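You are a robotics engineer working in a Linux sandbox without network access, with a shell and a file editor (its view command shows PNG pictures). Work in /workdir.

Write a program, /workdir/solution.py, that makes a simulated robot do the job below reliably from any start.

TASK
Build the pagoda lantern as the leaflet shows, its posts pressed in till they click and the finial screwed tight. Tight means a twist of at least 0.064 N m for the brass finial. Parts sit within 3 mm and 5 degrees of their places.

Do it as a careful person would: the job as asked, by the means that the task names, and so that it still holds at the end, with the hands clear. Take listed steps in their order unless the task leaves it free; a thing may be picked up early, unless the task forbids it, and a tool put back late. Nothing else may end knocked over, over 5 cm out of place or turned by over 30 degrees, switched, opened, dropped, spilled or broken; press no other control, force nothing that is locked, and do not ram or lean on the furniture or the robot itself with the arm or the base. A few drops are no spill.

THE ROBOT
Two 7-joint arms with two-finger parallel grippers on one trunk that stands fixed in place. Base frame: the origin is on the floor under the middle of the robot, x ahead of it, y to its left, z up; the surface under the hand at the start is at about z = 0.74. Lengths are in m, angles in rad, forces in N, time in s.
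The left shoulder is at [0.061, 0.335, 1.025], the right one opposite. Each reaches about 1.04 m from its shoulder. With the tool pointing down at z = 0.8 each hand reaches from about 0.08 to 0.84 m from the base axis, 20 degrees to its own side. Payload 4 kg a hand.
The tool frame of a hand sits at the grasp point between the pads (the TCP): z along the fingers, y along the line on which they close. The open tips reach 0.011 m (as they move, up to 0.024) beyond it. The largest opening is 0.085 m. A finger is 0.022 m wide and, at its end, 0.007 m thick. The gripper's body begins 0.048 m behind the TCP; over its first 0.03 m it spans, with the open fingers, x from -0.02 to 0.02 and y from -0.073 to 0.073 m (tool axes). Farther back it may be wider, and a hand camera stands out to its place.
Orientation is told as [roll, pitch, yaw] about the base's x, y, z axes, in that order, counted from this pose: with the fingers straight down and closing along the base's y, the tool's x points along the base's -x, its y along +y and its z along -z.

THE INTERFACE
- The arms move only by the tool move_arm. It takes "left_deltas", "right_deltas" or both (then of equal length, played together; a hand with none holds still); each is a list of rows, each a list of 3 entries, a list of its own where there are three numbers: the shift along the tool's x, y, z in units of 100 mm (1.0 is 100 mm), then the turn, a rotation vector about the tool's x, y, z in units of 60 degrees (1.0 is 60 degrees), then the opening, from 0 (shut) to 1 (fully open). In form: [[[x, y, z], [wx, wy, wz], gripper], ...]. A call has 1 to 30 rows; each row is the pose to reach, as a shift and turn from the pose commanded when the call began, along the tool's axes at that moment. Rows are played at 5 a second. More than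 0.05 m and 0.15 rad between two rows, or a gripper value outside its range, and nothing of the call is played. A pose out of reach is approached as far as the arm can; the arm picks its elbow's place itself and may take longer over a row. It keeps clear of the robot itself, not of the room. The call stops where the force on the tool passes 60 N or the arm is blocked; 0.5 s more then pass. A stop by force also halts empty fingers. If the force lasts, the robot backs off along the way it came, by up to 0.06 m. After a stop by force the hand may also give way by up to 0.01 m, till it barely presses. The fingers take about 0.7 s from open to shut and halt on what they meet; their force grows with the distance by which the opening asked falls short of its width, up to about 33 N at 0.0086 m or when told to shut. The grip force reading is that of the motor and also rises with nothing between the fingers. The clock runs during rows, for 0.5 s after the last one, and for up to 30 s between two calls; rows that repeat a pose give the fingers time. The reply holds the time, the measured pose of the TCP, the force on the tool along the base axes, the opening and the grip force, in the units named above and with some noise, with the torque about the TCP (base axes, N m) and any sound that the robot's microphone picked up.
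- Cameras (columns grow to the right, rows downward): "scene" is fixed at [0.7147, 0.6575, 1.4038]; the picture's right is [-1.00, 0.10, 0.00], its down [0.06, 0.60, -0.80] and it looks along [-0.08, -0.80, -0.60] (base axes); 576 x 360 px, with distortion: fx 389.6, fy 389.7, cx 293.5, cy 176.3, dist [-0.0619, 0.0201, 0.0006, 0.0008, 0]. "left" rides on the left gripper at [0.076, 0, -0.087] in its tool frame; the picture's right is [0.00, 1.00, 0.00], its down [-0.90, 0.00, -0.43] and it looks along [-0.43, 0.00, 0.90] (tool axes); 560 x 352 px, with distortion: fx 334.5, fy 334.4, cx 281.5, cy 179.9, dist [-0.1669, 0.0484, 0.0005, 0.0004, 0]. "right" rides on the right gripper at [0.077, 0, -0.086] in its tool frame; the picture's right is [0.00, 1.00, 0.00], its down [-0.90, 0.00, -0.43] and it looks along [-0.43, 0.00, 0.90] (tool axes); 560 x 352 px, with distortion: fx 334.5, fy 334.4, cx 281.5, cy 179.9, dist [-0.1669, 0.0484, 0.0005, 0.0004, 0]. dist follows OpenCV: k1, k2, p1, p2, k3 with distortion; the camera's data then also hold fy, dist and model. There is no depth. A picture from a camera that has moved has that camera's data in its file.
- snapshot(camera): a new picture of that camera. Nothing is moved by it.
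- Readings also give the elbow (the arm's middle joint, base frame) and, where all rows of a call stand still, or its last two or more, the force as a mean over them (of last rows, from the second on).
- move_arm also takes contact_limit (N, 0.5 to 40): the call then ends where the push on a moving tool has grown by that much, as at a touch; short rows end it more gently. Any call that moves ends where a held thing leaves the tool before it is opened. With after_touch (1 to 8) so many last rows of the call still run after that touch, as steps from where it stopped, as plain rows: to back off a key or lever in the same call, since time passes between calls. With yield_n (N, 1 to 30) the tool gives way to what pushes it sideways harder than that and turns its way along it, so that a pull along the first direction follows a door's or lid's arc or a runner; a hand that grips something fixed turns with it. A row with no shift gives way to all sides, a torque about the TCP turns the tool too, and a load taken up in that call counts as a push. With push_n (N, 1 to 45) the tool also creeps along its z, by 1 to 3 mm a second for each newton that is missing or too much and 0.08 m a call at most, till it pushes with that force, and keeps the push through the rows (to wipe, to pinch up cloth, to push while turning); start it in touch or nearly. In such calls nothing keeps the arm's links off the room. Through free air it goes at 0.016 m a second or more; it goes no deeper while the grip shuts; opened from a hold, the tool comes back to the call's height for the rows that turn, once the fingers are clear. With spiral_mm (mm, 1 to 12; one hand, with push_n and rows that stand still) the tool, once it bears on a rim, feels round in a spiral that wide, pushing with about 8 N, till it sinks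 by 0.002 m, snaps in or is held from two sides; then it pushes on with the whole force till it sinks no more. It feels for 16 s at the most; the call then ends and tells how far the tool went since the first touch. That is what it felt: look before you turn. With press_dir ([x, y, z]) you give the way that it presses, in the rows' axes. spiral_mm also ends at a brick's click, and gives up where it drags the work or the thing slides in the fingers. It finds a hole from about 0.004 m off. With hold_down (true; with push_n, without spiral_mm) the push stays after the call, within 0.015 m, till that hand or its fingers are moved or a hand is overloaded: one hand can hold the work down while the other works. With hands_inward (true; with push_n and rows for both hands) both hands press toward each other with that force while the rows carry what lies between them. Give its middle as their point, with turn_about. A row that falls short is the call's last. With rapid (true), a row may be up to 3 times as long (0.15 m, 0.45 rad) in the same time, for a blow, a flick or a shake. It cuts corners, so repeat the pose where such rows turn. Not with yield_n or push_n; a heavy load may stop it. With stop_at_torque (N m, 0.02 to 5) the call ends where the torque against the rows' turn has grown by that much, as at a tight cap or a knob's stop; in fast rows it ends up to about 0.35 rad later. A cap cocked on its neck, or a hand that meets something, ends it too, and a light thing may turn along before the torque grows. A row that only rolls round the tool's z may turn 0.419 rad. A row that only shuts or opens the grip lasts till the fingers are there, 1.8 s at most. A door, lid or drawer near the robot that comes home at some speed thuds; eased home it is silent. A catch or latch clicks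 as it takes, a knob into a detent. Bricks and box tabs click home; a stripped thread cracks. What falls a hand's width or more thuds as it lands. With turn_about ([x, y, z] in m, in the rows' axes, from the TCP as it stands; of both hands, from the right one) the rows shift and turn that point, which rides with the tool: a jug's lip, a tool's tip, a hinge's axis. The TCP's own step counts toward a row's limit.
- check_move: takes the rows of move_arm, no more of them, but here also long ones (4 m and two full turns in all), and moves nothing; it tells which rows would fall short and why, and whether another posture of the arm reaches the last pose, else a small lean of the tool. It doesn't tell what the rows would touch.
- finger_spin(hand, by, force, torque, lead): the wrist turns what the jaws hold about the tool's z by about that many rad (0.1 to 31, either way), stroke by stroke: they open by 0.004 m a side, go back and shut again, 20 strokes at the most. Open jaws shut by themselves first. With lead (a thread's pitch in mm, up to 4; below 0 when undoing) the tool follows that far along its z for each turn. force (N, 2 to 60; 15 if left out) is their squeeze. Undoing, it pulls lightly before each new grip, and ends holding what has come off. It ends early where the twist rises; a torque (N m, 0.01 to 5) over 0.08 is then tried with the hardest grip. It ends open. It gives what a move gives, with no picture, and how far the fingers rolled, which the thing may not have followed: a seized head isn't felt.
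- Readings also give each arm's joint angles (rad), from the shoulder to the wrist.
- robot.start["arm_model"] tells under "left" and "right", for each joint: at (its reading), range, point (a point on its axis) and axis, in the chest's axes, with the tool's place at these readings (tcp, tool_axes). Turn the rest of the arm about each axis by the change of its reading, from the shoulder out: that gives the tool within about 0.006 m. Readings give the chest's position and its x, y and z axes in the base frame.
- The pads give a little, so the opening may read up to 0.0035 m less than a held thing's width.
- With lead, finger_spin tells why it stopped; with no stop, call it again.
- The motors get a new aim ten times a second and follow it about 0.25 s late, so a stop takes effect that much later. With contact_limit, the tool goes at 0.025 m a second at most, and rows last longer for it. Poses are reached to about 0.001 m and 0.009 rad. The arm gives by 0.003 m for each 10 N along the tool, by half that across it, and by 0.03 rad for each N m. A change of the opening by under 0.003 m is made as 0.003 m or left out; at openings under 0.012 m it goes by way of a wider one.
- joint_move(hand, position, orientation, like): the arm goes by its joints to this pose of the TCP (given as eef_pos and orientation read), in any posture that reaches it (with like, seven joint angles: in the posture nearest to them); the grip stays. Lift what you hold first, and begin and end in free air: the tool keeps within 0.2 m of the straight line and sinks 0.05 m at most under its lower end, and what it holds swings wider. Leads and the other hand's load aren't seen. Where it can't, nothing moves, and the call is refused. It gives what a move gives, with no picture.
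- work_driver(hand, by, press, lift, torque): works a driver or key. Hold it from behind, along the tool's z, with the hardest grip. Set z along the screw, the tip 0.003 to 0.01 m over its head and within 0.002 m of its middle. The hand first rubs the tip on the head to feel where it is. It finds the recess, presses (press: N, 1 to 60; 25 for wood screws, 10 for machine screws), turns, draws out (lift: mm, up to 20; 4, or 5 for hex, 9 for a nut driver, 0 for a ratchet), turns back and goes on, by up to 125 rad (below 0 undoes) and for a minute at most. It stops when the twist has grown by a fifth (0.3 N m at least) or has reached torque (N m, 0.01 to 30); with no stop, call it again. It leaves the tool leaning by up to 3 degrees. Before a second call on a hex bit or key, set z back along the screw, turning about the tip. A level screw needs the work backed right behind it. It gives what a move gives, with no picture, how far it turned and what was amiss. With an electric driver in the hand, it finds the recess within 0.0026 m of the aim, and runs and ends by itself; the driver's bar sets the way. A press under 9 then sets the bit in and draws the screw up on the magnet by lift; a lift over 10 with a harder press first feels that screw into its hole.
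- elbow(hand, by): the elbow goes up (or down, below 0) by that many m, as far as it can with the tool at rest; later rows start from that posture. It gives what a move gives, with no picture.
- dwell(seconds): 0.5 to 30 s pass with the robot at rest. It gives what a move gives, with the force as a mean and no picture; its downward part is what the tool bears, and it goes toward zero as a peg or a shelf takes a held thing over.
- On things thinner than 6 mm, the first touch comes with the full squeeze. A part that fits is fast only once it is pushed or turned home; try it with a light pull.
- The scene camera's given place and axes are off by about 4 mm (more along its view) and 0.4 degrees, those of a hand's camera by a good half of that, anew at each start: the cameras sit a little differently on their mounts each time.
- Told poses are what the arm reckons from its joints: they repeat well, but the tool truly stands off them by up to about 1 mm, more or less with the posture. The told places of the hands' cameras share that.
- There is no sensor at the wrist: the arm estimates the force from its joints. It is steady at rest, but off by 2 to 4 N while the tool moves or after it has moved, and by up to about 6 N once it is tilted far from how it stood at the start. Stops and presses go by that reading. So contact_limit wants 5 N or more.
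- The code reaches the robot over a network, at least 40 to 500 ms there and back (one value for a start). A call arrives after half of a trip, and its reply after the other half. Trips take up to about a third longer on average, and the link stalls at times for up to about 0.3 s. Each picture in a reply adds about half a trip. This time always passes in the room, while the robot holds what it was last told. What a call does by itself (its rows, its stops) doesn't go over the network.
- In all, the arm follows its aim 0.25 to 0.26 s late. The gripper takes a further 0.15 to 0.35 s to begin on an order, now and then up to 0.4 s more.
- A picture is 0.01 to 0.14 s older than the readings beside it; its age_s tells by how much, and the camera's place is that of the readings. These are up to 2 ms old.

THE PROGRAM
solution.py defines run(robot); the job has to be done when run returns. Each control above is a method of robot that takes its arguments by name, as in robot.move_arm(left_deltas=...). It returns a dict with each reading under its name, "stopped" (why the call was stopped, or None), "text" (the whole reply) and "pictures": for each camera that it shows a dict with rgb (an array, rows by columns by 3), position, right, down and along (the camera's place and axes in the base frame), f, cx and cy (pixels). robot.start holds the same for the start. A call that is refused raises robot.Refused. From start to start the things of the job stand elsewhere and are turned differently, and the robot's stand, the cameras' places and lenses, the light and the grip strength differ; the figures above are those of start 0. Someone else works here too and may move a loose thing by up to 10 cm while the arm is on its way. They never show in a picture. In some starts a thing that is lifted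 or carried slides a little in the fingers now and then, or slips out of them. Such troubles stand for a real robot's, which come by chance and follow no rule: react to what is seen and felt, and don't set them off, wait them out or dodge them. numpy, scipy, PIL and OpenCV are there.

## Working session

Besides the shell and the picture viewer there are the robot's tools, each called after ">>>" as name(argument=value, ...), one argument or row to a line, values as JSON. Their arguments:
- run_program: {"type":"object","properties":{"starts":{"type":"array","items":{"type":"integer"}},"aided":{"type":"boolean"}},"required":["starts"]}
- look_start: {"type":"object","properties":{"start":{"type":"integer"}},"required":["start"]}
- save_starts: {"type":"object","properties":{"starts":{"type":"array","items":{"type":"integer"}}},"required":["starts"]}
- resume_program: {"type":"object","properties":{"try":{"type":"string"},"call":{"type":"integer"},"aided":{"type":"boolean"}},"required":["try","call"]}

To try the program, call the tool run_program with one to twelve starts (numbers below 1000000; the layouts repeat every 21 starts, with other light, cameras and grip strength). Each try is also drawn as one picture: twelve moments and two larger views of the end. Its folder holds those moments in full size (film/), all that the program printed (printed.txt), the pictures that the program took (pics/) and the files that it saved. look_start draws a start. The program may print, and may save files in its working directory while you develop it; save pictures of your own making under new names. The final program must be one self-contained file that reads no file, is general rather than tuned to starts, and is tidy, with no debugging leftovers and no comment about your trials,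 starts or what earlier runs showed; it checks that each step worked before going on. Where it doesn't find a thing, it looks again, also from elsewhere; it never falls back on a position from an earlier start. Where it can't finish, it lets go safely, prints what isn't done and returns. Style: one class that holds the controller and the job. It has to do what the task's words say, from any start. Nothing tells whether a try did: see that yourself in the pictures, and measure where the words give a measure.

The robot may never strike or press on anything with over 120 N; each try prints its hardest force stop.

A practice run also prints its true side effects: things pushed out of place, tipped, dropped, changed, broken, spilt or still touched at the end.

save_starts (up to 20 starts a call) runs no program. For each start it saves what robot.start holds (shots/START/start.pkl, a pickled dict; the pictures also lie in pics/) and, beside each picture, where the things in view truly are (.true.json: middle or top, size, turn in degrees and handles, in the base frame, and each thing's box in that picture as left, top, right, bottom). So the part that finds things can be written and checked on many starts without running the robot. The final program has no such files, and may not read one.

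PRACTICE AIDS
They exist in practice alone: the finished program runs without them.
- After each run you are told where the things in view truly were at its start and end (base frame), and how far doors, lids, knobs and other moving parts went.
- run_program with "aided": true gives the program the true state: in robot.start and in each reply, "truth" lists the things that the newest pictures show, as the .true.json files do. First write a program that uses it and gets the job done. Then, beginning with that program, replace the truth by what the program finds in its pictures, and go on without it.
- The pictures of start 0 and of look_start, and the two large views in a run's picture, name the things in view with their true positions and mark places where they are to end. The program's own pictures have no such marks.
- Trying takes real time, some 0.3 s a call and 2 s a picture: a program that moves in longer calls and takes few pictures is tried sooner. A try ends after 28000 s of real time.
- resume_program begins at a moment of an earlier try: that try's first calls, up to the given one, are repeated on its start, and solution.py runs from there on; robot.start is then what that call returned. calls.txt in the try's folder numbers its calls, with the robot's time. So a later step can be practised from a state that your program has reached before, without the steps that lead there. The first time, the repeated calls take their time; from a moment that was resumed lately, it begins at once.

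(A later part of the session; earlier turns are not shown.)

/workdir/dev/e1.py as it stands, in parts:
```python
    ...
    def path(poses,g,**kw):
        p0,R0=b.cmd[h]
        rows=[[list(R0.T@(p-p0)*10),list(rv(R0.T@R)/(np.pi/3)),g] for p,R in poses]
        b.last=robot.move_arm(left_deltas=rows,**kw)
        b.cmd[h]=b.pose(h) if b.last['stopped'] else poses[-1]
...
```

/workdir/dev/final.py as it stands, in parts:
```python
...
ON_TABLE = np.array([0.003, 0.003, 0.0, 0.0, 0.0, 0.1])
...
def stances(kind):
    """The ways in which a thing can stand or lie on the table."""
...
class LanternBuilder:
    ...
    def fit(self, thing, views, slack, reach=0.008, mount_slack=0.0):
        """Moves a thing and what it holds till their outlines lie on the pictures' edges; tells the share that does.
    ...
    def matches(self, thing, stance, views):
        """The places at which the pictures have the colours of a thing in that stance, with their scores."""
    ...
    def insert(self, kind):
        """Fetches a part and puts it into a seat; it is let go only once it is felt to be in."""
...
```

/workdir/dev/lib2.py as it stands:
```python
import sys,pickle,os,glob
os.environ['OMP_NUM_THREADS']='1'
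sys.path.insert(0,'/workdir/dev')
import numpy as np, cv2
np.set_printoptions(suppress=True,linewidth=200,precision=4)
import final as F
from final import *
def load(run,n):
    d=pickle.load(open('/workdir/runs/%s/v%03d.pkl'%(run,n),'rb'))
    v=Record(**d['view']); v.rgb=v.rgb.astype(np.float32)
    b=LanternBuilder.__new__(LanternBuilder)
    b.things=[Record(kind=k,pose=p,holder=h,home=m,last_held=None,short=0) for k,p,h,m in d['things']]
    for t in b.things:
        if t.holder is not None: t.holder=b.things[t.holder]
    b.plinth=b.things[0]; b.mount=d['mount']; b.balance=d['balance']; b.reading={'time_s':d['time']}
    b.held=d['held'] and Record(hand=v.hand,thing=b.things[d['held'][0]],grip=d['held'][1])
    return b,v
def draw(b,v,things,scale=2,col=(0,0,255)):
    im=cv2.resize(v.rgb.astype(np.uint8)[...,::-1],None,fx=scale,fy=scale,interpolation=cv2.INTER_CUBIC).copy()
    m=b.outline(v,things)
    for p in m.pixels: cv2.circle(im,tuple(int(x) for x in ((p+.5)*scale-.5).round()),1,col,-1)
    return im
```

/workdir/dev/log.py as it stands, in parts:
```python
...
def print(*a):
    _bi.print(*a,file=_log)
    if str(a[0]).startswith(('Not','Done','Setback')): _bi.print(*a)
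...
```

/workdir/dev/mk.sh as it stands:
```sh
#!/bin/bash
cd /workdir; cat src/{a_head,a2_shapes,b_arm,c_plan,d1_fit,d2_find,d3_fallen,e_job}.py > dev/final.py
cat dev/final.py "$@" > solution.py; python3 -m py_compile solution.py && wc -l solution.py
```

>>> run_program(
  starts=[190,191,192,194,196,198,200,201,205,206,207,209],
  aided=true,
)

```text
start 190: the program ran to its end; ended at 906 s after 377 calls; force stops 0; side effects: none; picture: runs/060_start190/film.png
truly, at the start (base frame, m): lantern plinth middle [0.616, 0.011, 0.756], turned -88.0 degrees; fretwork pane middle [0.569, 0.319, 0.793], turned 2.0 degrees; fretwork pane middle [0.571, 0.269, 0.793], turned 2.0 degrees; fretwork pane middle [0.573, 0.219, 0.793], turned 2.0 degrees; fretwork pane middle [0.575, 0.169, 0.793], turned 2.0 degrees; pink votive middle [0.756, 0.002, 0.77], turned 48.0 degrees; pagoda roof middle [0.788, -0.195, 0.784], turned -101.0 degrees; grooved post middle [0.562, -0.14, 0.808], turned -65.0 degrees; grooved post middle [0.587, -0.195, 0.808], turned -65.0 degrees; grooved post middle [0.642, -0.169, 0.808], turned -65.0 degrees; grooved post middle [0.616, -0.115, 0.808], turned -65.0 degrees; brass finial middle [0.68, 0.157, 0.754], turned 174.0 degrees; pane block middle [0.572, 0.244, 0.753], turned -88.0 degrees; post block middle [0.602, -0.155, 0.751], turned -65.0 degrees; drip pan middle [0.61, -0.388, 0.765], turned -90.0 degrees; drip pan middle [0.688, -0.431, 0.765], turned -90.0 degrees
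truly, at the end (base frame, m): lantern plinth middle [0.617, 0.011, 0.756], turned -90.0 degrees; fretwork pane middle [0.567, 0.011, 0.811], turned -90.0 degrees; fretwork pane middle [0.617, 0.061, 0.811], turned 0.0 degrees; pagoda roof middle [0.617, 0.011, 0.904], turned -90.0 degrees; grooved post middle [0.666, 0.061, 0.811], turned 0.0 degrees; grooved post middle [0.567, -0.039, 0.811], turned -90.0 degrees; grooved post middle [0.566, 0.061, 0.811], turned -90.0 degrees; brass finial middle [0.617, 0.011, 0.959], turned 36.0 degrees; drip pan middle [0.61, -0.475, 0.765], turned -90.0 degrees; drip pan middle [0.61, -0.388, 0.765], turned -90.0 degrees; drip pan middle [0.61, -0.562, 0.765], turned -90.0 degrees; drip pan middle [0.688, -0.431, 0.765], turned -90.0 degrees; drip pan middle [0.688, -0.519, 0.765], turned -90.0 degrees; peg board middle [0.7, -0.475, 0.753], turned -90.0 degrees; pane block middle [0.572, 0.243, 0.753], turned -87.0 degrees; plain brass cup middle [0.785, -0.475, 0.771], turned -90.0 degrees
Done: the lantern is built.

start 191: the program ran to its end; ended at 983 s after 385 calls; force stops 0; side effects: none; picture: runs/060_start191/film.png
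truly, at the start (base frame, m): lantern plinth middle [0.655, -0.021, 0.756], turned -84.0 degrees; fretwork pane middle [0.625, 0.258, 0.793], turned 6.0 degrees; fretwork pane middle [0.63, 0.208, 0.793], turned 6.0 degrees; fretwork pane middle [0.636, 0.159, 0.793], turned 6.0 degrees; fretwork pane middle [0.641, 0.109, 0.793], turned 6.0 degrees; pink votive middle [0.743, 0.214, 0.77], turned 68.0 degrees; pagoda roof middle [0.817, -0.225, 0.784], turned -78.0 degrees; grooved post middle [0.618, -0.154, 0.808], turned -105.0 degrees; grooved post middle [0.602, -0.212, 0.808], turned -105.0 degrees; grooved post middle [0.66, -0.228, 0.808], turned -105.0 degrees; grooved post middle [0.676, -0.17, 0.808], turned -105.0 degrees; brass finial middle [0.817, 0.001, 0.754], turned -147.0 degrees; drip pan middle [0.66, -0.438, 0.765], turned -90.0 degrees; post block middle [0.639, -0.191, 0.751], turned -105.0 degrees; drip pan middle [0.66, -0.525, 0.765], turned -90.0 degrees; pane block middle [0.633, 0.184, 0.753], turned -84.0 degrees
truly, at the end (base frame, m): lantern plinth middle [0.655, -0.021, 0.756], turned -84.0 degrees; fretwork pane middle [0.651, 0.029, 0.811], turned 6.0 degrees; pink votive middle [0.655, -0.021, 0.794], turned 80.0 degrees; pagoda roof middle [0.655, -0.022, 0.904], turned -84.0 degrees; grooved post middle [0.6, 0.024, 0.811], turned -84.0 degrees; grooved post middle [0.7, 0.034, 0.811], turned -84.0 degrees; brass finial middle [0.655, -0.022, 0.959], turned -56.0 degrees; drip pan middle [0.66, -0.438, 0.765], turned -90.0 degrees; drip pan middle [0.66, -0.525, 0.765], turned -90.0 degrees; drip pan middle [0.66, -0.612, 0.765], turned -90.0 degrees; drip pan middle [0.738, -0.481, 0.765], turned -90.0 degrees;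 drip pan middle [0.738, -0.569, 0.765], turned -90.0 degrees; peg board middle [0.75, -0.525, 0.753], turned -90.0 degrees; post block middle [0.638, -0.192, 0.751], turned -105.0 degrees; pane block middle [0.633, 0.184, 0.753], turned -84.0 degrees; plain brass cup middle [0.835, -0.465, 0.771], turned -90.0 degrees
Done: the lantern is built.

start 192: the program ran to its end; ended at 992 s after 379 calls; force stops 0; side effects: none; picture: runs/060_start192/film.png
truly, at the start (base frame, m): lantern plinth middle [0.613, 0.019, 0.756], turned -92.0 degrees; fretwork pane middle [0.619, 0.293, 0.793], turned -1.0 degrees; fretwork pane middle [0.619, 0.243, 0.793], turned -1.0 degrees; fretwork pane middle [0.618, 0.193, 0.793], turned -1.0 degrees; fretwork pane middle [0.618, 0.143, 0.793], turned -1.0 degrees; pink votive middle [0.751, 0.138, 0.77], turned 112.0 degrees; pagoda roof middle [0.784, -0.181, 0.784], turned -96.0 degrees; grooved post middle [0.554, -0.209, 0.808], turned -72.0 degrees; grooved post middle [0.573, -0.266, 0.808], turned -72.0 degrees; grooved post middle [0.63, -0.247, 0.808], turned -72.0 degrees; grooved post middle [0.611, -0.19, 0.808], turned -72.0 degrees; brass finial middle [0.739, -0.04, 0.754], turned 71.0 degrees; pane block middle [0.618, 0.218, 0.753], turned -91.0 degrees; post block middle [0.592, -0.228, 0.751], turned -72.0 degrees; drip pan middle [0.61, -0.388, 0.765], turned -90.0 degrees; drip pan middle [0.61, -0.475, 0.765], turned -90.0 degrees
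truly, at the end (base frame, m): lantern plinth middle [0.613, 0.019, 0.756], turned -92.0 degrees; fretwork pane middle [0.615, 0.069, 0.811], turned -2.0 degrees; fretwork pane middle [0.564, 0.021, 0.811], turned -92.0 degrees; pink votive middle [0.614, 0.019, 0.794], turned 136.0 degrees; pagoda roof middle [0.613, 0.019, 0.904], turned -92.0 degrees; grooved post middle [0.561, -0.029, 0.811], turned -91.0 degrees; grooved post middle [0.565, 0.071, 0.811], turned -91.0 degrees; brass finial middle [0.613, 0.019, 0.959], turned 57.0 degrees; drip pan middle [0.61, -0.475, 0.765], turned -90.0 degrees; drip pan middle [0.61, -0.388, 0.765], turned -90.0 degrees; drip pan middle [0.61, -0.562, 0.765], turned -90.0 degrees; drip pan middle [0.688, -0.431, 0.765], turned -90.0 degrees; drip pan middle [0.688, -0.519, 0.765], turned -90.0 degrees; peg board middle [0.7, -0.475, 0.753], turned -90.0 degrees; post block middle [0.591, -0.228, 0.751], turned -72.0 degrees; pane block middle [0.618, 0.219, 0.753], turned -90.0 degrees
Setback: the votive is not to be seen
Setback: the votive is not to be seen
Done: the lantern is built.

start 194: the program ran to its end; ended at 1227 s after 539 calls; force stops 0; side effects: none; picture: runs/060_start194/film.png
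truly, at the start (base frame, m): lantern plinth middle [0.705, 0.017, 0.756], turned -79.0 degrees; fretwork pane middle [0.634, 0.313, 0.793], turned -2.0 degrees; fretwork pane middle [0.632, 0.263, 0.793], turned -2.0 degrees; fretwork pane middle [0.63, 0.213, 0.793], turned -2.0 degrees; fretwork pane middle [0.628, 0.163, 0.793], turned -2.0 degrees; pink votive middle [0.739, 0.249, 0.77], turned 15.0 degrees; pagoda roof middle [0.814, -0.204, 0.784], turned -94.0 degrees; grooved post middle [0.607, -0.127, 0.808], turned -100.0 degrees; grooved post middle [0.597, -0.186, 0.808], turned -100.0 degrees; grooved post middle [0.656, -0.197, 0.808], turned -100.0 degrees; grooved post middle [0.667, -0.137, 0.808], turned -100.0 degrees; brass finial middle [0.611, -0.284, 0.754], turned 111.0 degrees; pane block middle [0.631, 0.238, 0.753], turned -92.0 degrees; post block middle [0.632, -0.162, 0.751], turned -100.0 degrees; drip pan middle [0.66, -0.388, 0.765], turned -90.0 degrees; drip pan middle [0.66, -0.475, 0.765], turned -90.0 degrees
truly, at the end (base frame, m): lantern plinth middle [0.706, 0.017, 0.756], turned -79.0 degrees; fretwork pane middle [0.657, 0.007, 0.811], turned -78.0 degrees; fretwork pane middle [0.716, -0.032, 0.811], turned 11.0 degrees; pagoda roof middle [0.706, 0.017, 0.904], turned -78.0 degrees; grooved post middle [0.667, -0.042, 0.811], turned -79.0 degrees; grooved post middle [0.647, 0.056, 0.811], turned -79.0 degrees; grooved post middle [0.765, -0.022, 0.811], turned -78.0 degrees; brass finial middle [0.706, 0.017, 0.959], turned -60.0 degrees; drip pan middle [0.66, -0.475, 0.765], turned -90.0 degrees; drip pan middle [0.66, -0.388, 0.765], turned -90.0 degrees; drip pan middle [0.66, -0.562, 0.765], turned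 -90.0 degrees; drip pan middle [0.738, -0.431, 0.765], turned -90.0 degrees; pane block middle [0.631, 0.234, 0.753], turned -92.0 degrees; peg board middle [0.75, -0.475, 0.753], turned -90.0 degrees; post block middle [0.631, -0.162, 0.751], turned -100.0 degrees; plain brass cup middle [0.835, -0.475, 0.771], turned -90.0 degrees
Setback: the finial slipped out of the fingers
Setback: the finial slipped out of the fingers
Setback: the pane is not in its place
Setback: the pane is no longer where it was
Done: the lantern is built.

start 196: the program ran to its end; ended at 1375 s after 569 calls; force stops 0; side effects: none; picture: runs/060_start196/film.png
truly, at the start (base frame, m): lantern plinth middle [0.676, 0.069, 0.756], turned -84.0 degrees; fretwork pane middle [0.614, 0.348, 0.793], turned -8.0 degrees; fretwork pane middle [0.607, 0.298, 0.793], turned -8.0 degrees; fretwork pane middle [0.599, 0.249, 0.793], turned -8.0 degrees; fretwork pane middle [0.592, 0.199, 0.793], turned -8.0 degrees; pink votive middle [0.718, 0.296, 0.77], turned 146.0 degrees; pagoda roof middle [0.743, -0.141, 0.784], turned -78.0 degrees; grooved post middle [0.538, -0.167, 0.808], turned -88.0 degrees; grooved post middle [0.541, -0.227, 0.808], turned -88.0 degrees; grooved post middle [0.601, -0.224, 0.808], turned -88.0 degrees; grooved post middle [0.598, -0.165, 0.808], turned -88.0 degrees; brass finial middle [0.79, 0.242, 0.754], turned -110.0 degrees; post block middle [0.569, -0.196, 0.751], turned -88.0 degrees; drip pan middle [0.61, -0.338, 0.765], turned -90.0 degrees; drip pan middle [0.61, -0.425, 0.765], turned -90.0 degrees; drip pan middle [0.688, -0.381, 0.765], turned -90.0 degrees
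truly, at the end (base frame, m): lantern plinth middle [0.674, 0.072, 0.756], turned -85.0 degrees; fretwork pane middle [0.669, 0.122, 0.811], turned 5.0 degrees; pagoda roof middle [0.674, 0.072, 0.904], turned -85.0 degrees; grooved post middle [0.719, 0.126, 0.811], turned 6.0 degrees; grooved post middle [0.62, 0.118, 0.811], turned -85.0 degrees; brass finial middle [0.674, 0.072, 0.959], turned -127.0 degrees; drip pan middle [0.61, -0.425, 0.765], turned -90.0 degrees; drip pan middle [0.61, -0.512, 0.765], turned -90.0 degrees; drip pan middle [0.61, -0.338, 0.765], turned -90.0 degrees; drip pan middle [0.688, -0.469, 0.765], turned -90.0 degrees; drip pan middle [0.688, -0.381, 0.765], turned -90.0 degrees; pane block middle [0.603, 0.273, 0.753], turned -98.0 degrees; peg board middle [0.7, -0.425, 0.753], turned -90.0 degrees; plain brass cup middle [0.785, -0.425, 0.771], turned -90.0 degrees; plain brass cup middle [0.785, -0.485, 0.771], turned -90.0 degrees; post block middle [0.569, -0.196, 0.751], turned -88.0 degrees
Setback: the finial slipped out of the fingers
Setback: the votive slipped out of the fingers
Setback: the roof slipped out of the fingers
Setback: the roof slipped out of the fingers
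Setback: the roof is no longer where it was
Done: the lantern is built.

start 198: the program ran to its end; ended at 925 s after 373 calls; force stops 0; side effects: none; picture: runs/060_start198/film.png
truly, at the start (base frame, m): lantern plinth middle [0.59, 0.001, 0.756], turned -8.0 degrees; fretwork pane middle [0.593, 0.363, 0.793], turned -3.0 degrees; fretwork pane middle [0.591, 0.313, 0.793], turned -3.0 degrees; fretwork pane middle [0.588, 0.263, 0.793], turned -3.0 degrees; fretwork pane middle [0.585, 0.213, 0.793], turned -3.0 degrees; pink votive middle [0.697, 0.153, 0.77], turned -145.0 degrees; pagoda roof middle [0.786, -0.157, 0.784], turned -87.0 degrees; grooved post middle [0.553, -0.157, 0.808], turned -71.0 degrees; grooved post middle [0.572, -0.214, 0.808], turned -71.0 degrees; grooved post middle [0.628, -0.195, 0.808], turned -71.0 degrees; grooved post middle [0.609, -0.138, 0.808], turned -71.0 degrees; brass finial middle [0.772, 0.145, 0.754], turned 129.0 degrees; pane block middle [0.589, 0.288, 0.753], turned -93.0 degrees; post block middle [0.591, -0.176, 0.751], turned -71.0 degrees; drip pan middle [0.61, -0.338, 0.765], turned -90.0 degrees; drip pan middle [0.61, -0.425, 0.765], turned -90.0 degrees
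truly, at the end (base frame, m): lantern plinth middle [0.589, 0.0, 0.756], turned -8.0 degrees; pagoda roof middle [0.589, 0.0, 0.904], turned -97.0 degrees; grooved post middle [0.646, 0.042, 0.811], turned -98.0 degrees; brass finial middle [0.589, 0.0, 0.959], turned 31.0 degrees; drip pan middle [0.61, -0.425, 0.765], turned -90.0 degrees; drip pan middle [0.61, -0.512, 0.765], turned -90.0 degrees; drip pan middle [0.61, -0.338, 0.765], turned -90.0 degrees; drip pan middle [0.688, -0.469, 0.765], turned -90.0 degrees; drip pan middle [0.688, -0.381, 0.765], turned -90.0 degrees; pane block middle [0.589, 0.288, 0.753], turned -93.0 degrees; peg board middle [0.7, -0.425, 0.753], turned -90.0 degrees; plain brass cup middle [0.785, -0.425, 0.771], turned -90.0 degrees; plain brass cup middle [0.785, -0.485, 0.771], turned -90.0 degrees; plain brass cup middle [0.785, -0.365, 0.771], turned -90.0 degrees; blue-banded cup middle [0.785, -0.545, 0.771], turned -90.0 degrees; post block middle [0.59, -0.176, 0.751], turned -72.0 degrees
Done: the lantern is built.

start 200: the program ran to its end; ended at 1154 s after 451 calls; force stops 0; side effects: none; picture: runs/060_start200/film.png
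truly, at the start (base frame, m): lantern plinth middle [0.642, 0.024, 0.756], turned -91.0 degrees; fretwork pane middle [0.636, 0.293, 0.793], turned 7.0 degrees; fretwork pane middle [0.642, 0.244, 0.793], turned 7.0 degrees; fretwork pane middle [0.648, 0.194, 0.793], turned 7.0 degrees; fretwork pane middle [0.654, 0.144, 0.793], turned 7.0 degrees; pink votive middle [0.837, 0.073, 0.77], turned 19.0 degrees; pagoda roof middle [0.815, -0.126, 0.784], turned -93.0 degrees; grooved post middle [0.587, -0.186, 0.808], turned -89.0 degrees; grooved post middle [0.588, -0.246, 0.808], turned -89.0 degrees; grooved post middle [0.648, -0.245, 0.808], turned -89.0 degrees; grooved post middle [0.647, -0.185, 0.808], turned -89.0 degrees; brass finial middle [0.764, 0.174, 0.754], turned -116.0 degrees; post block middle [0.618, -0.215, 0.751], turned -89.0 degrees; drip pan middle [0.66, -0.388, 0.765], turned -90.0 degrees; pane block middle [0.645, 0.219, 0.753], turned -83.0 degrees; drip pan middle [0.66, -0.475, 0.765], turned -90.0 degrees
truly, at the end (base frame, m): lantern plinth middle [0.642, 0.024, 0.756], turned -91.0 degrees; fretwork pane middle [0.642, 0.075, 0.811], turned -1.0 degrees; pink votive middle [0.642, 0.025, 0.794], turned -21.0 degrees; pagoda roof middle [0.642, 0.024, 0.904], turned -90.0 degrees; grooved post middle [0.692, 0.074, 0.811], turned -1.0 degrees; grooved post middle [0.592, 0.075, 0.811], turned -91.0 degrees; brass finial middle [0.642, 0.024, 0.959], turned 115.0 degrees; drip pan middle [0.66, -0.475, 0.765], turned -90.0 degrees; drip pan middle [0.66, -0.388, 0.765], turned -90.0 degrees; drip pan middle [0.66, -0.562, 0.765], turned -90.0 degrees; drip pan middle [0.738, -0.431, 0.765], turned -90.0 degrees; drip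 pan middle [0.738, -0.519, 0.765], turned -90.0 degrees; peg board middle [0.75, -0.475, 0.753], turned -90.0 degrees; post block middle [0.617, -0.214, 0.751], turned -89.0 degrees; pane block middle [0.645, 0.219, 0.753], turned -83.0 degrees; plain brass cup middle [0.835, -0.475, 0.771], turned -90.0 degrees
Setback: the finial is no longer where it was
Done: the lantern is built.

start 201: the program ran to its end; ended at 1034 s after 440 calls; force stops 0; side effects: none; picture: runs/060_start201/film.png
truly, at the start (base frame, m): lantern plinth middle [0.651, 0.014, 0.756], turned -175.0 degrees; fretwork pane middle [0.646, 0.305, 0.793], turned -7.0 degrees; fretwork pane middle [0.639, 0.256, 0.793], turned -7.0 degrees; fretwork pane middle [0.633, 0.206, 0.793], turned -7.0 degrees; fretwork pane middle [0.627, 0.156, 0.793], turned -7.0 degrees; pink votive middle [0.785, 0.02, 0.77], turned -6.0 degrees; pagoda roof middle [0.836, -0.179, 0.784], turned -88.0 degrees; grooved post middle [0.611, -0.136, 0.808], turned -69.0 degrees; grooved post middle [0.633, -0.192, 0.808], turned -69.0 degrees; grooved post middle [0.689, -0.17, 0.808], turned -69.0 degrees; grooved post middle [0.667, -0.114, 0.808], turned -69.0 degrees; brass finial middle [0.693, -0.285, 0.754], turned -83.0 degrees; post block middle [0.65, -0.153, 0.751], turned -69.0 degrees; drip pan middle [0.66, -0.388, 0.765], turned -90.0 degrees; pane block middle [0.636, 0.231, 0.753], turned -97.0 degrees; drip pan middle [0.66, -0.475, 0.765], turned -90.0 degrees
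truly, at the end (base frame, m): lantern plinth middle [0.651, 0.014, 0.756], turned -175.0 degrees; fretwork pane middle [0.654, -0.035, 0.811], turned 5.0 degrees; pink votive middle [0.651, 0.014, 0.794], turned -1.0 degrees; pagoda roof middle [0.65, 0.013, 0.904], turned -85.0 degrees; grooved post middle [0.705, -0.032, 0.811], turned -85.0 degrees; grooved post middle [0.605, -0.04, 0.811], turned -85.0 degrees; brass finial middle [0.65, 0.013, 0.959], turned 148.0 degrees; drip pan middle [0.66, -0.475, 0.765], turned -90.0 degrees; drip pan middle [0.66, -0.388, 0.765], turned -90.0 degrees; drip pan middle [0.66, -0.562, 0.765], turned -90.0 degrees; drip pan middle [0.738, -0.431, 0.765], turned -90.0 degrees; peg board middle [0.75, -0.475, 0.753], turned -90.0 degrees; pane block middle [0.636, 0.231, 0.753], turned -97.0 degrees; plain brass cup middle [0.835, -0.415, 0.771], turned -90.0 degrees; plain brass cup middle [0.835, -0.355, 0.771], turned -90.0 degrees; post block middle [0.649, -0.153, 0.751], turned -69.0 degrees
Done: the lantern is built.

start 205: the program ran to its end; ended at 943 s after 415 calls; force stops 0; side effects: none; picture: runs/060_start205/film.png
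truly, at the start (base frame, m): lantern plinth middle [0.64, -0.07, 0.756], turned -92.0 degrees; fretwork pane middle [0.58, 0.214, 0.793], turned -3.0 degrees; fretwork pane middle [0.578, 0.165, 0.793], turned -3.0 degrees; fretwork pane middle [0.575, 0.115, 0.793], turned -3.0 degrees; fretwork pane middle [0.573, 0.065, 0.793], turned -3.0 degrees; pink votive middle [0.772, -0.013, 0.77], turned 60.0 degrees; pagoda roof middle [0.783, -0.279, 0.784], turned -64.0 degrees; grooved post middle [0.557, -0.319, 0.808], turned -84.0 degrees; grooved post middle [0.563, -0.378, 0.808], turned -84.0 degrees; grooved post middle [0.623, -0.373, 0.808], turned -84.0 degrees; grooved post middle [0.617, -0.313, 0.808], turned -84.0 degrees; brass finial middle [0.762, -0.096, 0.754], turned -106.0 degrees; pane block middle [0.577, 0.14, 0.753], turned -93.0 degrees; post block middle [0.59, -0.346, 0.751], turned -84.0 degrees; drip pan middle [0.61, -0.488, 0.765], turned -90.0 degrees; drip pan middle [0.61, -0.575, 0.765], turned -90.0 degrees
truly, at the end (base frame, m): lantern plinth middle [0.64, -0.07, 0.756], turned -92.0 degrees; fretwork pane middle [0.639, -0.12, 0.811], turned -2.0 degrees; fretwork pane middle [0.591, -0.069, 0.811], turned -92.0 degrees; pagoda roof middle [0.64, -0.07, 0.904], turned -91.0 degrees; grooved post middle [0.589, -0.119, 0.811], turned -91.0 degrees; grooved post middle [0.592, -0.019, 0.811], turned -92.0 degrees; brass finial middle [0.64, -0.07, 0.959], turned -142.0 degrees; drip pan middle [0.61, -0.488, 0.765], turned -90.0 degrees; post block middle [0.589, -0.346, 0.751], turned -84.0 degrees; drip pan middle [0.61, -0.575, 0.765], turned -90.0 degrees; drip pan middle [0.688, -0.531, 0.765], turned -90.0 degrees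; drip pan middle [0.61, -0.662, 0.765], turned -90.0 degrees; drip pan middle [0.688, -0.619, 0.765], turned -90.0 degrees; peg board middle [0.7, -0.575, 0.753], turned -90.0 degrees; plain brass cup middle [0.785, -0.455, 0.771], turned -90.0 degrees; plain brass cup middle [0.785, -0.515, 0.771], turned -90.0 degrees
Done: the lantern is built.

start 206: the program ran to its end; ended at 909 s after 384 calls; force stops 0; side effects: none; picture: runs/060_start206/film.png
truly, at the start (base frame, m): lantern plinth middle [0.644, -0.011, 0.756], turned -90.0 degrees; fretwork pane middle [0.588, 0.27, 0.793], turned -3.0 degrees; fretwork pane middle [0.585, 0.22, 0.793], turned -3.0 degrees; fretwork pane middle [0.582, 0.17, 0.793], turned -3.0 degrees; fretwork pane middle [0.579, 0.12, 0.793], turned -3.0 degrees; pink votive middle [0.695, 0.154, 0.77], turned -117.0 degrees; pagoda roof middle [0.772, -0.205, 0.784], turned -85.0 degrees; grooved post middle [0.582, -0.147, 0.808], turned -104.0 degrees; grooved post middle [0.567, -0.206, 0.808], turned -104.0 degrees; grooved post middle [0.626, -0.22, 0.808], turned -104.0 degrees; grooved post middle [0.64, -0.162, 0.808], turned -104.0 degrees; brass finial middle [0.791, -0.057, 0.754], turned -110.0 degrees; post block middle [0.604, -0.184, 0.751], turned -104.0 degrees; pane block middle [0.584, 0.195, 0.753], turned -93.0 degrees; drip pan middle [0.61, -0.438, 0.765], turned -90.0 degrees; drip pan middle [0.61, -0.525, 0.765], turned -90.0 degrees
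truly, at the end (base frame, m): lantern plinth middle [0.644, -0.011, 0.756], turned -90.0 degrees; fretwork pane middle [0.644, 0.04, 0.811], turned 0.0 degrees; pagoda roof middle [0.644, -0.011, 0.904], turned -90.0 degrees; grooved post middle [0.594, 0.039, 0.811], turned -91.0 degrees; grooved post middle [0.694, 0.039, 0.811], turned -89.0 degrees; brass finial middle [0.644, -0.011, 0.959], turned 31.0 degrees; drip pan middle [0.61, -0.438, 0.765], turned -90.0 degrees; drip pan middle [0.61, -0.525, 0.765], turned -90.0 degrees; drip pan middle [0.688, -0.481, 0.765], turned -90.0 degrees; drip pan middle [0.61, -0.612, 0.765], turned -90.0 degrees; drip pan middle [0.688, -0.569, 0.765], turned -90.0 degrees; peg board middle [0.7, -0.525, 0.753], turned -90.0 degrees; plain brass cup middle [0.785, -0.465, 0.771], turned -90.0 degrees; plain brass cup middle [0.785, -0.405, 0.771], turned -90.0 degrees; pane block middle [0.584, 0.193, 0.753], turned -93.0 degrees; plain brass cup middle [0.785, -0.525, 0.771], turned -90.0 degrees
Done: the lantern is built.

start 207: the program ran to its end; ended at 991 s after 428 calls; force stops 0; side effects: none; picture: runs/060_start207/film.png
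truly, at the start (base frame, m): lantern plinth middle [0.602, -0.083, 0.756], turned -84.0 degrees; fretwork pane middle [0.637, 0.21, 0.793], turned 11.0 degrees; fretwork pane middle [0.647, 0.161, 0.793], turned 11.0 degrees; fretwork pane middle [0.656, 0.112, 0.793], turned 11.0 degrees; fretwork pane middle [0.666, 0.063, 0.793], turned 11.0 degrees; pink votive middle [0.832, 0.057, 0.77], turned 80.0 degrees; pagoda roof middle [0.788, -0.302, 0.784], turned -96.0 degrees; grooved post middle [0.579, -0.271, 0.808], turned -102.0 degrees; grooved post middle [0.566, -0.33, 0.808], turned -102.0 degrees; grooved post middle [0.624, -0.343, 0.808], turned -102.0 degrees; grooved post middle [0.637, -0.284, 0.808], turned -102.0 degrees; brass finial middle [0.773, -0.137, 0.754], turned 119.0 degrees; post block middle [0.602, -0.307, 0.751], turned -102.0 degrees; drip pan middle [0.61, -0.488, 0.765], turned -90.0 degrees; gift tray middle [0.78, 0.57, 0.755], turned -90.0 degrees; drip pan middle [0.61, -0.575, 0.765], turned -90.0 degrees
truly, at the end (base frame, m): lantern plinth middle [0.603, -0.083, 0.756], turned -85.0 degrees; fretwork pane middle [0.553, -0.087, 0.811], turned -85.0 degrees; fretwork pane middle [0.598, -0.033, 0.811], turned 5.0 degrees; fretwork pane middle [0.652, -0.079, 0.811], turned 95.0 degrees; fretwork pane middle [0.607, -0.133, 0.811], turned 6.0 degrees; pink votive middle [0.603, -0.083, 0.794], turned 45.0 degrees; pagoda roof middle [0.602, -0.083, 0.904], turned -85.0 degrees; grooved post middle [0.657, -0.128, 0.811], turned -84.0 degrees; grooved post middle [0.557, -0.137, 0.811], turned -85.0 degrees; grooved post middle [0.548, -0.038, 0.811], turned -84.0 degrees; grooved post middle [0.648, -0.029, 0.811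], turned -84.0 degrees; brass finial middle [0.602, -0.083, 0.959], turned 117.0 degrees; drip pan middle [0.61, -0.488, 0.765], turned -90.0 degrees; drip pan middle [0.61, -0.575, 0.765], turned -90.0 degrees; post block middle [0.601, -0.307, 0.751], turned -102.0 degrees; drip pan middle [0.688, -0.531, 0.765], turned -90.0 degrees
Setback: the roof slipped out of the fingers
Done: the lantern is built.

start 209: the program ran to its end; ended at 952 s after 433 calls; force stops 0; side effects: none; picture: runs/060_start209/film.png
truly, at the start (base frame, m): lantern plinth middle [0.748, 0.082, 0.756], turned 89.0 degrees; fretwork pane middle [0.589, 0.292, 0.793], turned 3.0 degrees; fretwork pane middle [0.591, 0.242, 0.793], turned 3.0 degrees; fretwork pane middle [0.594, 0.192, 0.793], turned 3.0 degrees; fretwork pane middle [0.597, 0.142, 0.793], turned 3.0 degrees; pink votive middle [0.603, 0.022, 0.77], turned 174.0 degrees; pagoda roof middle [0.752, -0.176, 0.784], turned 94.0 degrees; grooved post middle [0.564, -0.106, 0.808], turned -96.0 degrees; grooved post middle [0.558, -0.166, 0.808], turned -96.0 degrees; grooved post middle [0.618, -0.172, 0.808], turned -96.0 degrees; grooved post middle [0.624, -0.112, 0.808], turned -96.0 degrees; brass finial middle [0.619, -0.038, 0.754], turned 157.0 degrees; post block middle [0.591, -0.139, 0.751], turned -96.0 degrees; drip pan middle [0.61, -0.338, 0.765], turned -90.0 degrees; pane block middle [0.593, 0.217, 0.753], turned -87.0 degrees; drip pan middle [0.61, -0.425, 0.765], turned -90.0 degrees
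truly, at the end (base frame, m): lantern plinth middle [0.748, 0.052, 0.756], turned 113.0 degrees; fretwork pane middle [0.73, 0.098, 0.811], turned 23.0 degrees; pagoda roof middle [0.748, 0.051, 0.904], turned 113.0 degrees; grooved post middle [0.775, 0.117, 0.811], turned -66.0 degrees; grooved post middle [0.683, 0.078, 0.811], turned -69.0 degrees; brass finial middle [0.748, 0.051, 0.959], turned -136.0 degrees; drip pan middle [0.61, -0.425, 0.765], turned -90.0 degrees; drip pan middle [0.61, -0.512, 0.765], turned -90.0 degrees; drip pan middle [0.61, -0.338, 0.765], turned -90.0 degrees; drip pan middle [0.688, -0.469, 0.765], turned -90.0 degrees; drip pan middle [0.688, -0.381, 0.765], turned -90.0 degrees; peg board middle [0.7, -0.425, 0.753], turned -90.0 degrees; pane block middle [0.593, 0.217, 0.753], turned -87.0 degrees; plain brass cup middle [0.785, -0.425, 0.771], turned -90.0 degrees; plain brass cup middle [0.785, -0.485, 0.771], turned -90.0 degrees; blue-banded cup middle [0.785, -0.545, 0.771], turned -90.0 degrees
Setback: the votive is no longer where it was
Done: the lantern is built.
```

```bash
cd /workdir; dev/mk.sh; echo "--192"; head -60 runs/060_start192/log.txt | cut -c1-150 | grep -n "votive\|Setback\|calib\|map_t"; echo "--194"; grep -B14 -A22 "pane is not in its place" runs/060_start194/log.txt | cut -c1-170; echo "--200"; grep -v "  fit" runs/060_start200/log.txt | cut -c1-150 | head -24;  grep "fit.*finial" runs/060_start200/log.txt | head -20
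```

```text
1515 solution.py
--192
3:  92.2 calibrate left [ 1.7  0.  -1. ] [0.3 3.  4.3] right [-0.4  1.7 -1.1] [2.4 5.4 2.9]
16:  92.2 map_table cpu 42
17:Setback: the votive is not to be seen
22: 155.3 find votive False
24:Setback: the votive is not to be seen
29: 202.5   fit v32 votive q 0.72 d [7.5 7.1 0. ] err [0.5 1.1 0. ] tilt 0
30: 202.5 find votive True
32: 202.5 map_table cpu 70
--194
 664.4 take pane left True cost -1.3 [0.633, 0.312, 0.819, -0.046, 0.1, -0.0] op 0.0032 cpu 110
 669.4   fit v77 pane q 0.44 d [ 1.3 -0.2 -0. ] err [-4.7 -2.4 41.5] tilt 8
 675.7 descend short 41.5 off [1.1 0.3]
 677.0 push 6 F [-1.4, -0.3, 4.5]
 679.0 push 6 F [0.2, 0.5, -1.4]
 689.7   fit v78 pane q 0.81 d [ 0.8 -0.3  0. ] err [ 0.1 -0.8 -1.1] tilt 0
 689.7 regrip_pane op 0.0032
 689.7   fit v78 plinth q 0.85 d [0.2 0.6 0. ] err [ 0.6 -0.5  0.5] tilt 0
 700.2 descend short -0.6 off [0.7 0.1]
 700.2 lower pane short -0.6 [0.657, 0.008, 0.836, -1.365, 0.099, 0.002]
 703.3   fit v79 plinth q 0.81 d [-0.3 -0.4  0. ] err [ 0.3 -0.9  0.5] tilt 0
 703.3   fit v79 pane q 0.99 d [-0.   0.4 -0. ] err [ 0.3 -0.6 -0. ] tilt 0
 708.0   fit v80 pane block q 0.85 d [-0.2  0.1  0. ] err [ 0.3 -0.8  0. ] tilt 0
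 708.0   fit v80 pane q 0.31 d [-0.4  0.  -0. ] err [-0.1  1.2 -0. ] tilt 2
Setback: the pane is not in its place
 742.0   fit v88 plinth q 0.86 d [-0.6  0.3  0. ] err [-0.3 -0.6  0.5] tilt 0
 742.0   fit v88 roof q 0.93 d [-0.1  0.  -0. ] err [-0.6 -0.7  0.5] tilt 0
 742.0   fit v88 post block q 0.97 d [ 0.1 -0.   0. ] err [-0.7 -0.3  0. ] tilt 0
 742.0   fit v88 pane block q 0.98 d [-0.2  0.5  0. ] err [ 0.1 -0.3  0. ] tilt 0
 742.0   fit v88 finial q 0.98 d [-1.  -0.1  0. ] err [-1.  -0.1  0. ] tilt 0
 742.0   fit v88 pane q 0.77 d [-0.1 -2.8  0. ] err [ 0.2 -1.6  0. ] tilt 2
 742.0 map_table cpu 120
 757.7   fit v89 pane q 0.45 d [-0.8  0.7  0. ] err [-0.5 -0.9  0. ] tilt 2
Setback: the pane is no longer where it was
 796.9 unwind right q [-0.291, 0.202, 0.031, 1.381, -0.072, 1.374, 0.323]
 799.5   fit v97 plinth q 0.87 d [ 0.1 -0.2  0. ] err [-0.2 -0.7  0.5] tilt 0
 799.5   fit v97 roof q 0.90 d [-0.1 -0.  -0. ] err [-0.7 -0.7  0.5] tilt 0
 799.5   fit v97 post block q 1.00 d [ 0.1 -0.1  0. ] err [-0.6 -0.4  0. ] tilt 0
 799.5   fit v97 pane block q 0.97 d [ 0.3 -0.1  0. ] err [ 0.4 -0.4  0. ] tilt 0
 799.5   fit v97 finial q 1.00 d [ 0.1 -0.1  0. ] err [-0.9 -0.2  0. ] tilt 0
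 799.5   fit v97 pane q 0.81 d [-0.4 -0.1  0. ] err [-0.2 -1.7  0. ] tilt 2
 799.5 map_table cpu 127
 814.5   fit v98 pane q 0.80 d [-0.2 -0.   0. ] err [-0.4 -1.8  0. ] tilt 2
 820.5   fit v99 pane q 0.69 d [ 0.6 -0.8 -0. ] err [-0.1 -1.  -0.1] tilt 0
 820.5 take pane left True cost -1.7 [0.629, 0.259, 0.819, -0.045, 0.2, -0.0] op 0.0032 cpu 127
 824.5   fit v100 pane q 0.94 d [0.3 0.1 0. ] err [ 0.5 -1.   0.1] tilt 0
 824.5   fit v100 plinth q 0.83 d [ 0.3 -0.1  0. ] err [ 0.1 -0.8  0.5] tilt 0
--200
  97.5 calibrate left [-3.2  0.2  3.1] [-4.6 -0.2  2.5] right [-0.4  1.1 -4. ] [ 2.1  3.6 -7.2]
  97.5 map_table cpu 37
  97.5 bring_plinth_into_reach [0.642 0.025 0.74 ] -0.01 cpu 39
 141.5 take finial left True cost 16.1 [0.765, 0.179, 0.773, 1.036, -0.363, -0.186] op 0.0264 cpu 43
 152.8 descend short -1.2 off [-0.1 -0.3]
 152.8 lower finial short -1.2 [0.745, 0.318, 0.766, -1.372, 1.102, 0.019]
 156.4 put_aside finial -> True [0.75 0.3  0.74] up 1.00
 175.5 take post left True cost 0.6 [0.587, -0.182, 0.862, -1.555, 0.3, -0.0] op 0.0159 cpu 47
 188.9 descend short 0.5 off [ 0.1 -0.3]
 188.9 lower post short 0.5 [0.688, 0.073, 0.866, -0.004, 0.302, 0.004]
 202.5 call move_arm ['heard: snap']
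 202.5 push 15 F [-3.3, 2.1, 13.1]
 204.2 press post height 0.3 True
 224.0 take post right True cost 0.1 [0.645, -0.244, 0.862, 0.015, 0.2, 0.0] op 0.0159 cpu 49
 239.5 descend short -0.2 off [-0.1 -0.2]
 239.5 lower post short -0.2 [0.59, 0.075, 0.866, -0.023, 0.201, 0.0]
 261.3 push 15 F [-1.8, 2.7, 14.9]
 263.4 call move_arm ['heard: snap']
 263.4 push 25 F [-5.9, 4.0, 25.3]
 265.4 press post height 0.2 True
 281.7 take post right True cost 0.1 [0.644, -0.184, 0.862, 0.016, 0.2, -0.0] op 0.0159 cpu 50
 294.1 descend short 9.7 off [-0.1  0.1]
 296.0 push 12 F [-2.1, 1.1, 11.8]
 298.9 call move_arm ['the right tool went since the first touch: [-0.0004, -0.0015, -0.0096]', 'stopped in row 3 (right hand): it sank and bears agai
  97.5   fit v8 finial q 0.44 d [ 2.5 -8.6  0. ] err [-134.  -876.6   -0.7] tilt 85
  97.5   fit v8 finial q 0.33 d [ 9.1 -7.  -0. ] err [-130.9 -873.4   -0.7] tilt 85
  97.5   fit v8 finial q 0.34 d [-2.1 -4.9 -0. ] err [-137.4 -872.7   -0.7] tilt 85
  97.5   fit v8 finial q 0.43 d [-2.3 -2.4 -0. ] err [-3.8 -7.6 -0.7] tilt 85
  97.5   fit v8 finial q 0.35 d [ 4.7 -2.9 -0. ] err [-2.6 -6.3 -0.7] tilt 85
  97.5   fit v8 finial q 0.42 d [ 5.8 -8.   0. ] err [-134.2 -874.     6. ] tilt 85
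  97.5   fit v8 finial q 0.90 d [-3.8  2.4 -0. ] err [ 0.7  0.5 -0.7] tilt 85
 134.1   fit v17 finial q 0.79 d [-1.  -0.6 -0. ] err [-0.1 -0.2 -0.7] tilt 85
 141.5   fit v18 finial q 0.69 d [ 1.2 -1.3  0. ] err [-0.9 -0.6 -0.6] tilt 85
 693.2   fit v58 finial q 0.00 d [0. 0. 0.] err [-35.  55.   0.] tilt 0
 734.8   fit v66 finial q 0.99 d [-0.2  0.1  0.1] err [0.  0.2 0.4] tilt 0
 763.4   fit v70 finial q 0.93 d [-0.1  0.   0. ] err [-0.   0.2  0.3] tilt 0
 773.1   fit v71 finial q 0.94 d [-0.1 -0.1 -0. ] err [-0.2  0.1  0.3] tilt 0
 780.0   fit v72 finial q 0.77 d [ 0.3 -0.1 -0. ] err [ 0.3 -0.1  0.8] tilt 0
 785.2   fit v73 finial q 0.69 d [-1.3  0.4 -1.6] err [-1.6  0.  -0.7] tilt 0
 785.2   fit v73 finial q 0.70 d [-0.2  0.  -0. ] err [-0.5 -0.4  0.9] tilt 0
 795.9   fit v74 finial q 0.97 d [-0.5  0.3 -0. ] err [-0.5  0.2 -0. ] tilt 0
1147.1   fit v75 finial q 0.97 d [ 0.7  0.7 -0. ] err [-0.9  0.9  0. ] tilt 0
```

```bash
cd /workdir; head -34 runs/060_start192/log.txt | cut -c1-140; cat > /tmp/t8.py <<'E'
import sys; sys.path.insert(0,'/workdir/dev')
from lib2 import *
run='060_start192'
b,_=load(run,33)
V=[load(run,n)[1] for n in range(1,9)]
vot=b.things[4]; good=vot.pose
ims=[draw(b,v,[vot],1) for v in V]
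cv2.imwrite('/workdir/view/a.png',np.vstack([np.hstack(ims[i:i+2]) for i in (0,2,4,6)])[:, :])
for st in stances('votive'):
    m=b.matches(vot,st,V); print([(round(float(s),2),p[:2,3].round(3).tolist()) for s,p in sorted(m,key=lambda m:-m[0])[:6]])
vot.pose=good; print(good[:3,3],b.fit(vot,V,ON_TABLE),b.balance)
E
python3 /tmp/t8.py
```

```text
  65.8   fit v12 plinth q 0.94 d [1.2 0.1 0. ] err [0.2 1.1 0.5] tilt 0
  92.2   fit v16 plinth q 0.94 d [-1.  -1.3  0. ] err [-0.9 -0.2  0.5] tilt 0
  92.2 calibrate left [ 1.7  0.  -1. ] [0.3 3.  4.3] right [-0.4  1.7 -1.1] [2.4 5.4 2.9]
  92.2   fit v8 plinth q 0.88 d [0.6 0.7 0. ] err [-0.3  0.5  0.5] tilt 0
  92.2   fit v8 roof q 0.82 d [-4.2 -0.3 -0. ] err [-0.2  0.7  0.5] tilt 0
  92.2   fit v8 post block q 0.83 d [-0.5  0.5  0. ] err [-0.5  0.5  0. ] tilt 0
  92.2   fit v8 pane block q 0.77 d [-1.8 -1.4  0. ] err [0.2 0.6 0. ] tilt 0
  92.2   fit v8 finial q 0.47 d [ 3.6 -8.8 -0. ] err [-159.4 -662.8   -0.7] tilt 85
  92.2   fit v8 finial q 0.40 d [ 8.6 -5.8  0. ] err [-158.9 -658.    -0.7] tilt 85
  92.2   fit v8 finial q 0.39 d [-1.7 -5.8 -0. ] err [-162.9 -659.1   -0.7] tilt 85
  92.2   fit v8 finial q 0.43 d [-1.3  2.7  0. ] err [ 2.7  8.4 -0.7] tilt 85
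  92.2   fit v8 finial q 0.43 d [ 2.8  1.  -0. ] err [ 1.7  7.8 -0.7] tilt 85
  92.2   fit v8 finial q 0.38 d [-10.4  -0.3  -0. ] err [ 2.7  8.3 -0.7] tilt 85
  92.2   fit v8 finial q 0.35 d [ 3.5 -8.5  0. ] err [-159.5 -660.5    6. ] tilt 85
  92.2   fit v8 finial q 0.92 d [ 1.1 -0.6 -0. ] err [ 0.1  0.8 -0.7] tilt 85
  92.2 map_table cpu 42
Setback: the votive is not to be seen
 155.3   fit v24 plinth q 0.88 d [-0.1 -0.   0. ] err [-0.4  0.5  0.5] tilt 0
 155.3   fit v24 roof q 0.83 d [-0.   0.1 -0. ] err [-0.2  0.8  0.5] tilt 0
 155.3   fit v24 post block q 0.79 d [-0.1 -0.   0. ] err [-0.6  0.5  0. ] tilt 0
 155.3   fit v24 pane block q 0.77 d [0.2 0.1 0. ] err [0.4 0.7 0. ] tilt 0
 155.3 find votive False
 155.3   fit v24 finial q 0.94 d [-0. -0.  0.] err [ 0.1  0.8 -0.7] tilt 85
Setback: the votive is not to be seen
 202.5   fit v32 plinth q 0.90 d [0.  0.1 0. ] err [-0.3  0.6  0.5] tilt 0
 202.5   fit v32 roof q 0.79 d [-0.2 -0.2 -0. ] err [-0.3  0.6  0.5] tilt 0
 202.5   fit v32 post block q 0.78 d [0.3 0.  0. ] err [-0.4  0.5  0. ] tilt 0
 202.5   fit v32 pane block q 0.83 d [-0.4  0.3  0. ] err [0.1 1.  0. ] tilt 0
 202.5   fit v32 votive q 0.72 d [7.5 7.1 0. ] err [0.5 1.1 0. ] tilt 0
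 202.5 find votive True
 202.5   fit v32 finial q 0.87 d [-0.  0.  0.] err [ 0.   0.8 -0.7] tilt 85
 202.5 map_table cpu 70
 202.5 bring_plinth_into_reach [0.613 0.02  0.74 ] -0.03 cpu 72
 231.1   fit v33 finial q 0.85 d [ 0.5  0.2 -0. ] err [ 0.6  1.  -0.7] tilt 85
[(0.56, [0.732, 0.12]), (0.56, [0.732, 0.12]), (0.56, [0.732, 0.12]), (0.56, [0.732, 0.12])]
[(0.74, [0.765, 0.153]), (0.74, [0.773, 0.14]), (0.74, [0.752, 0.161]), (0.74, [0.723, 0.115]), (0.74, [0.715, 0.128]), (0.74, [0.736, 0.107])]
[0.7515 0.1391 0.74  ] 0.686411149825784 {'left': array([0.6897, 0.724 , 0.7692], dtype=float32), 'right': array([0.796 , 0.829 , 0.8696], dtype=float32)}
```

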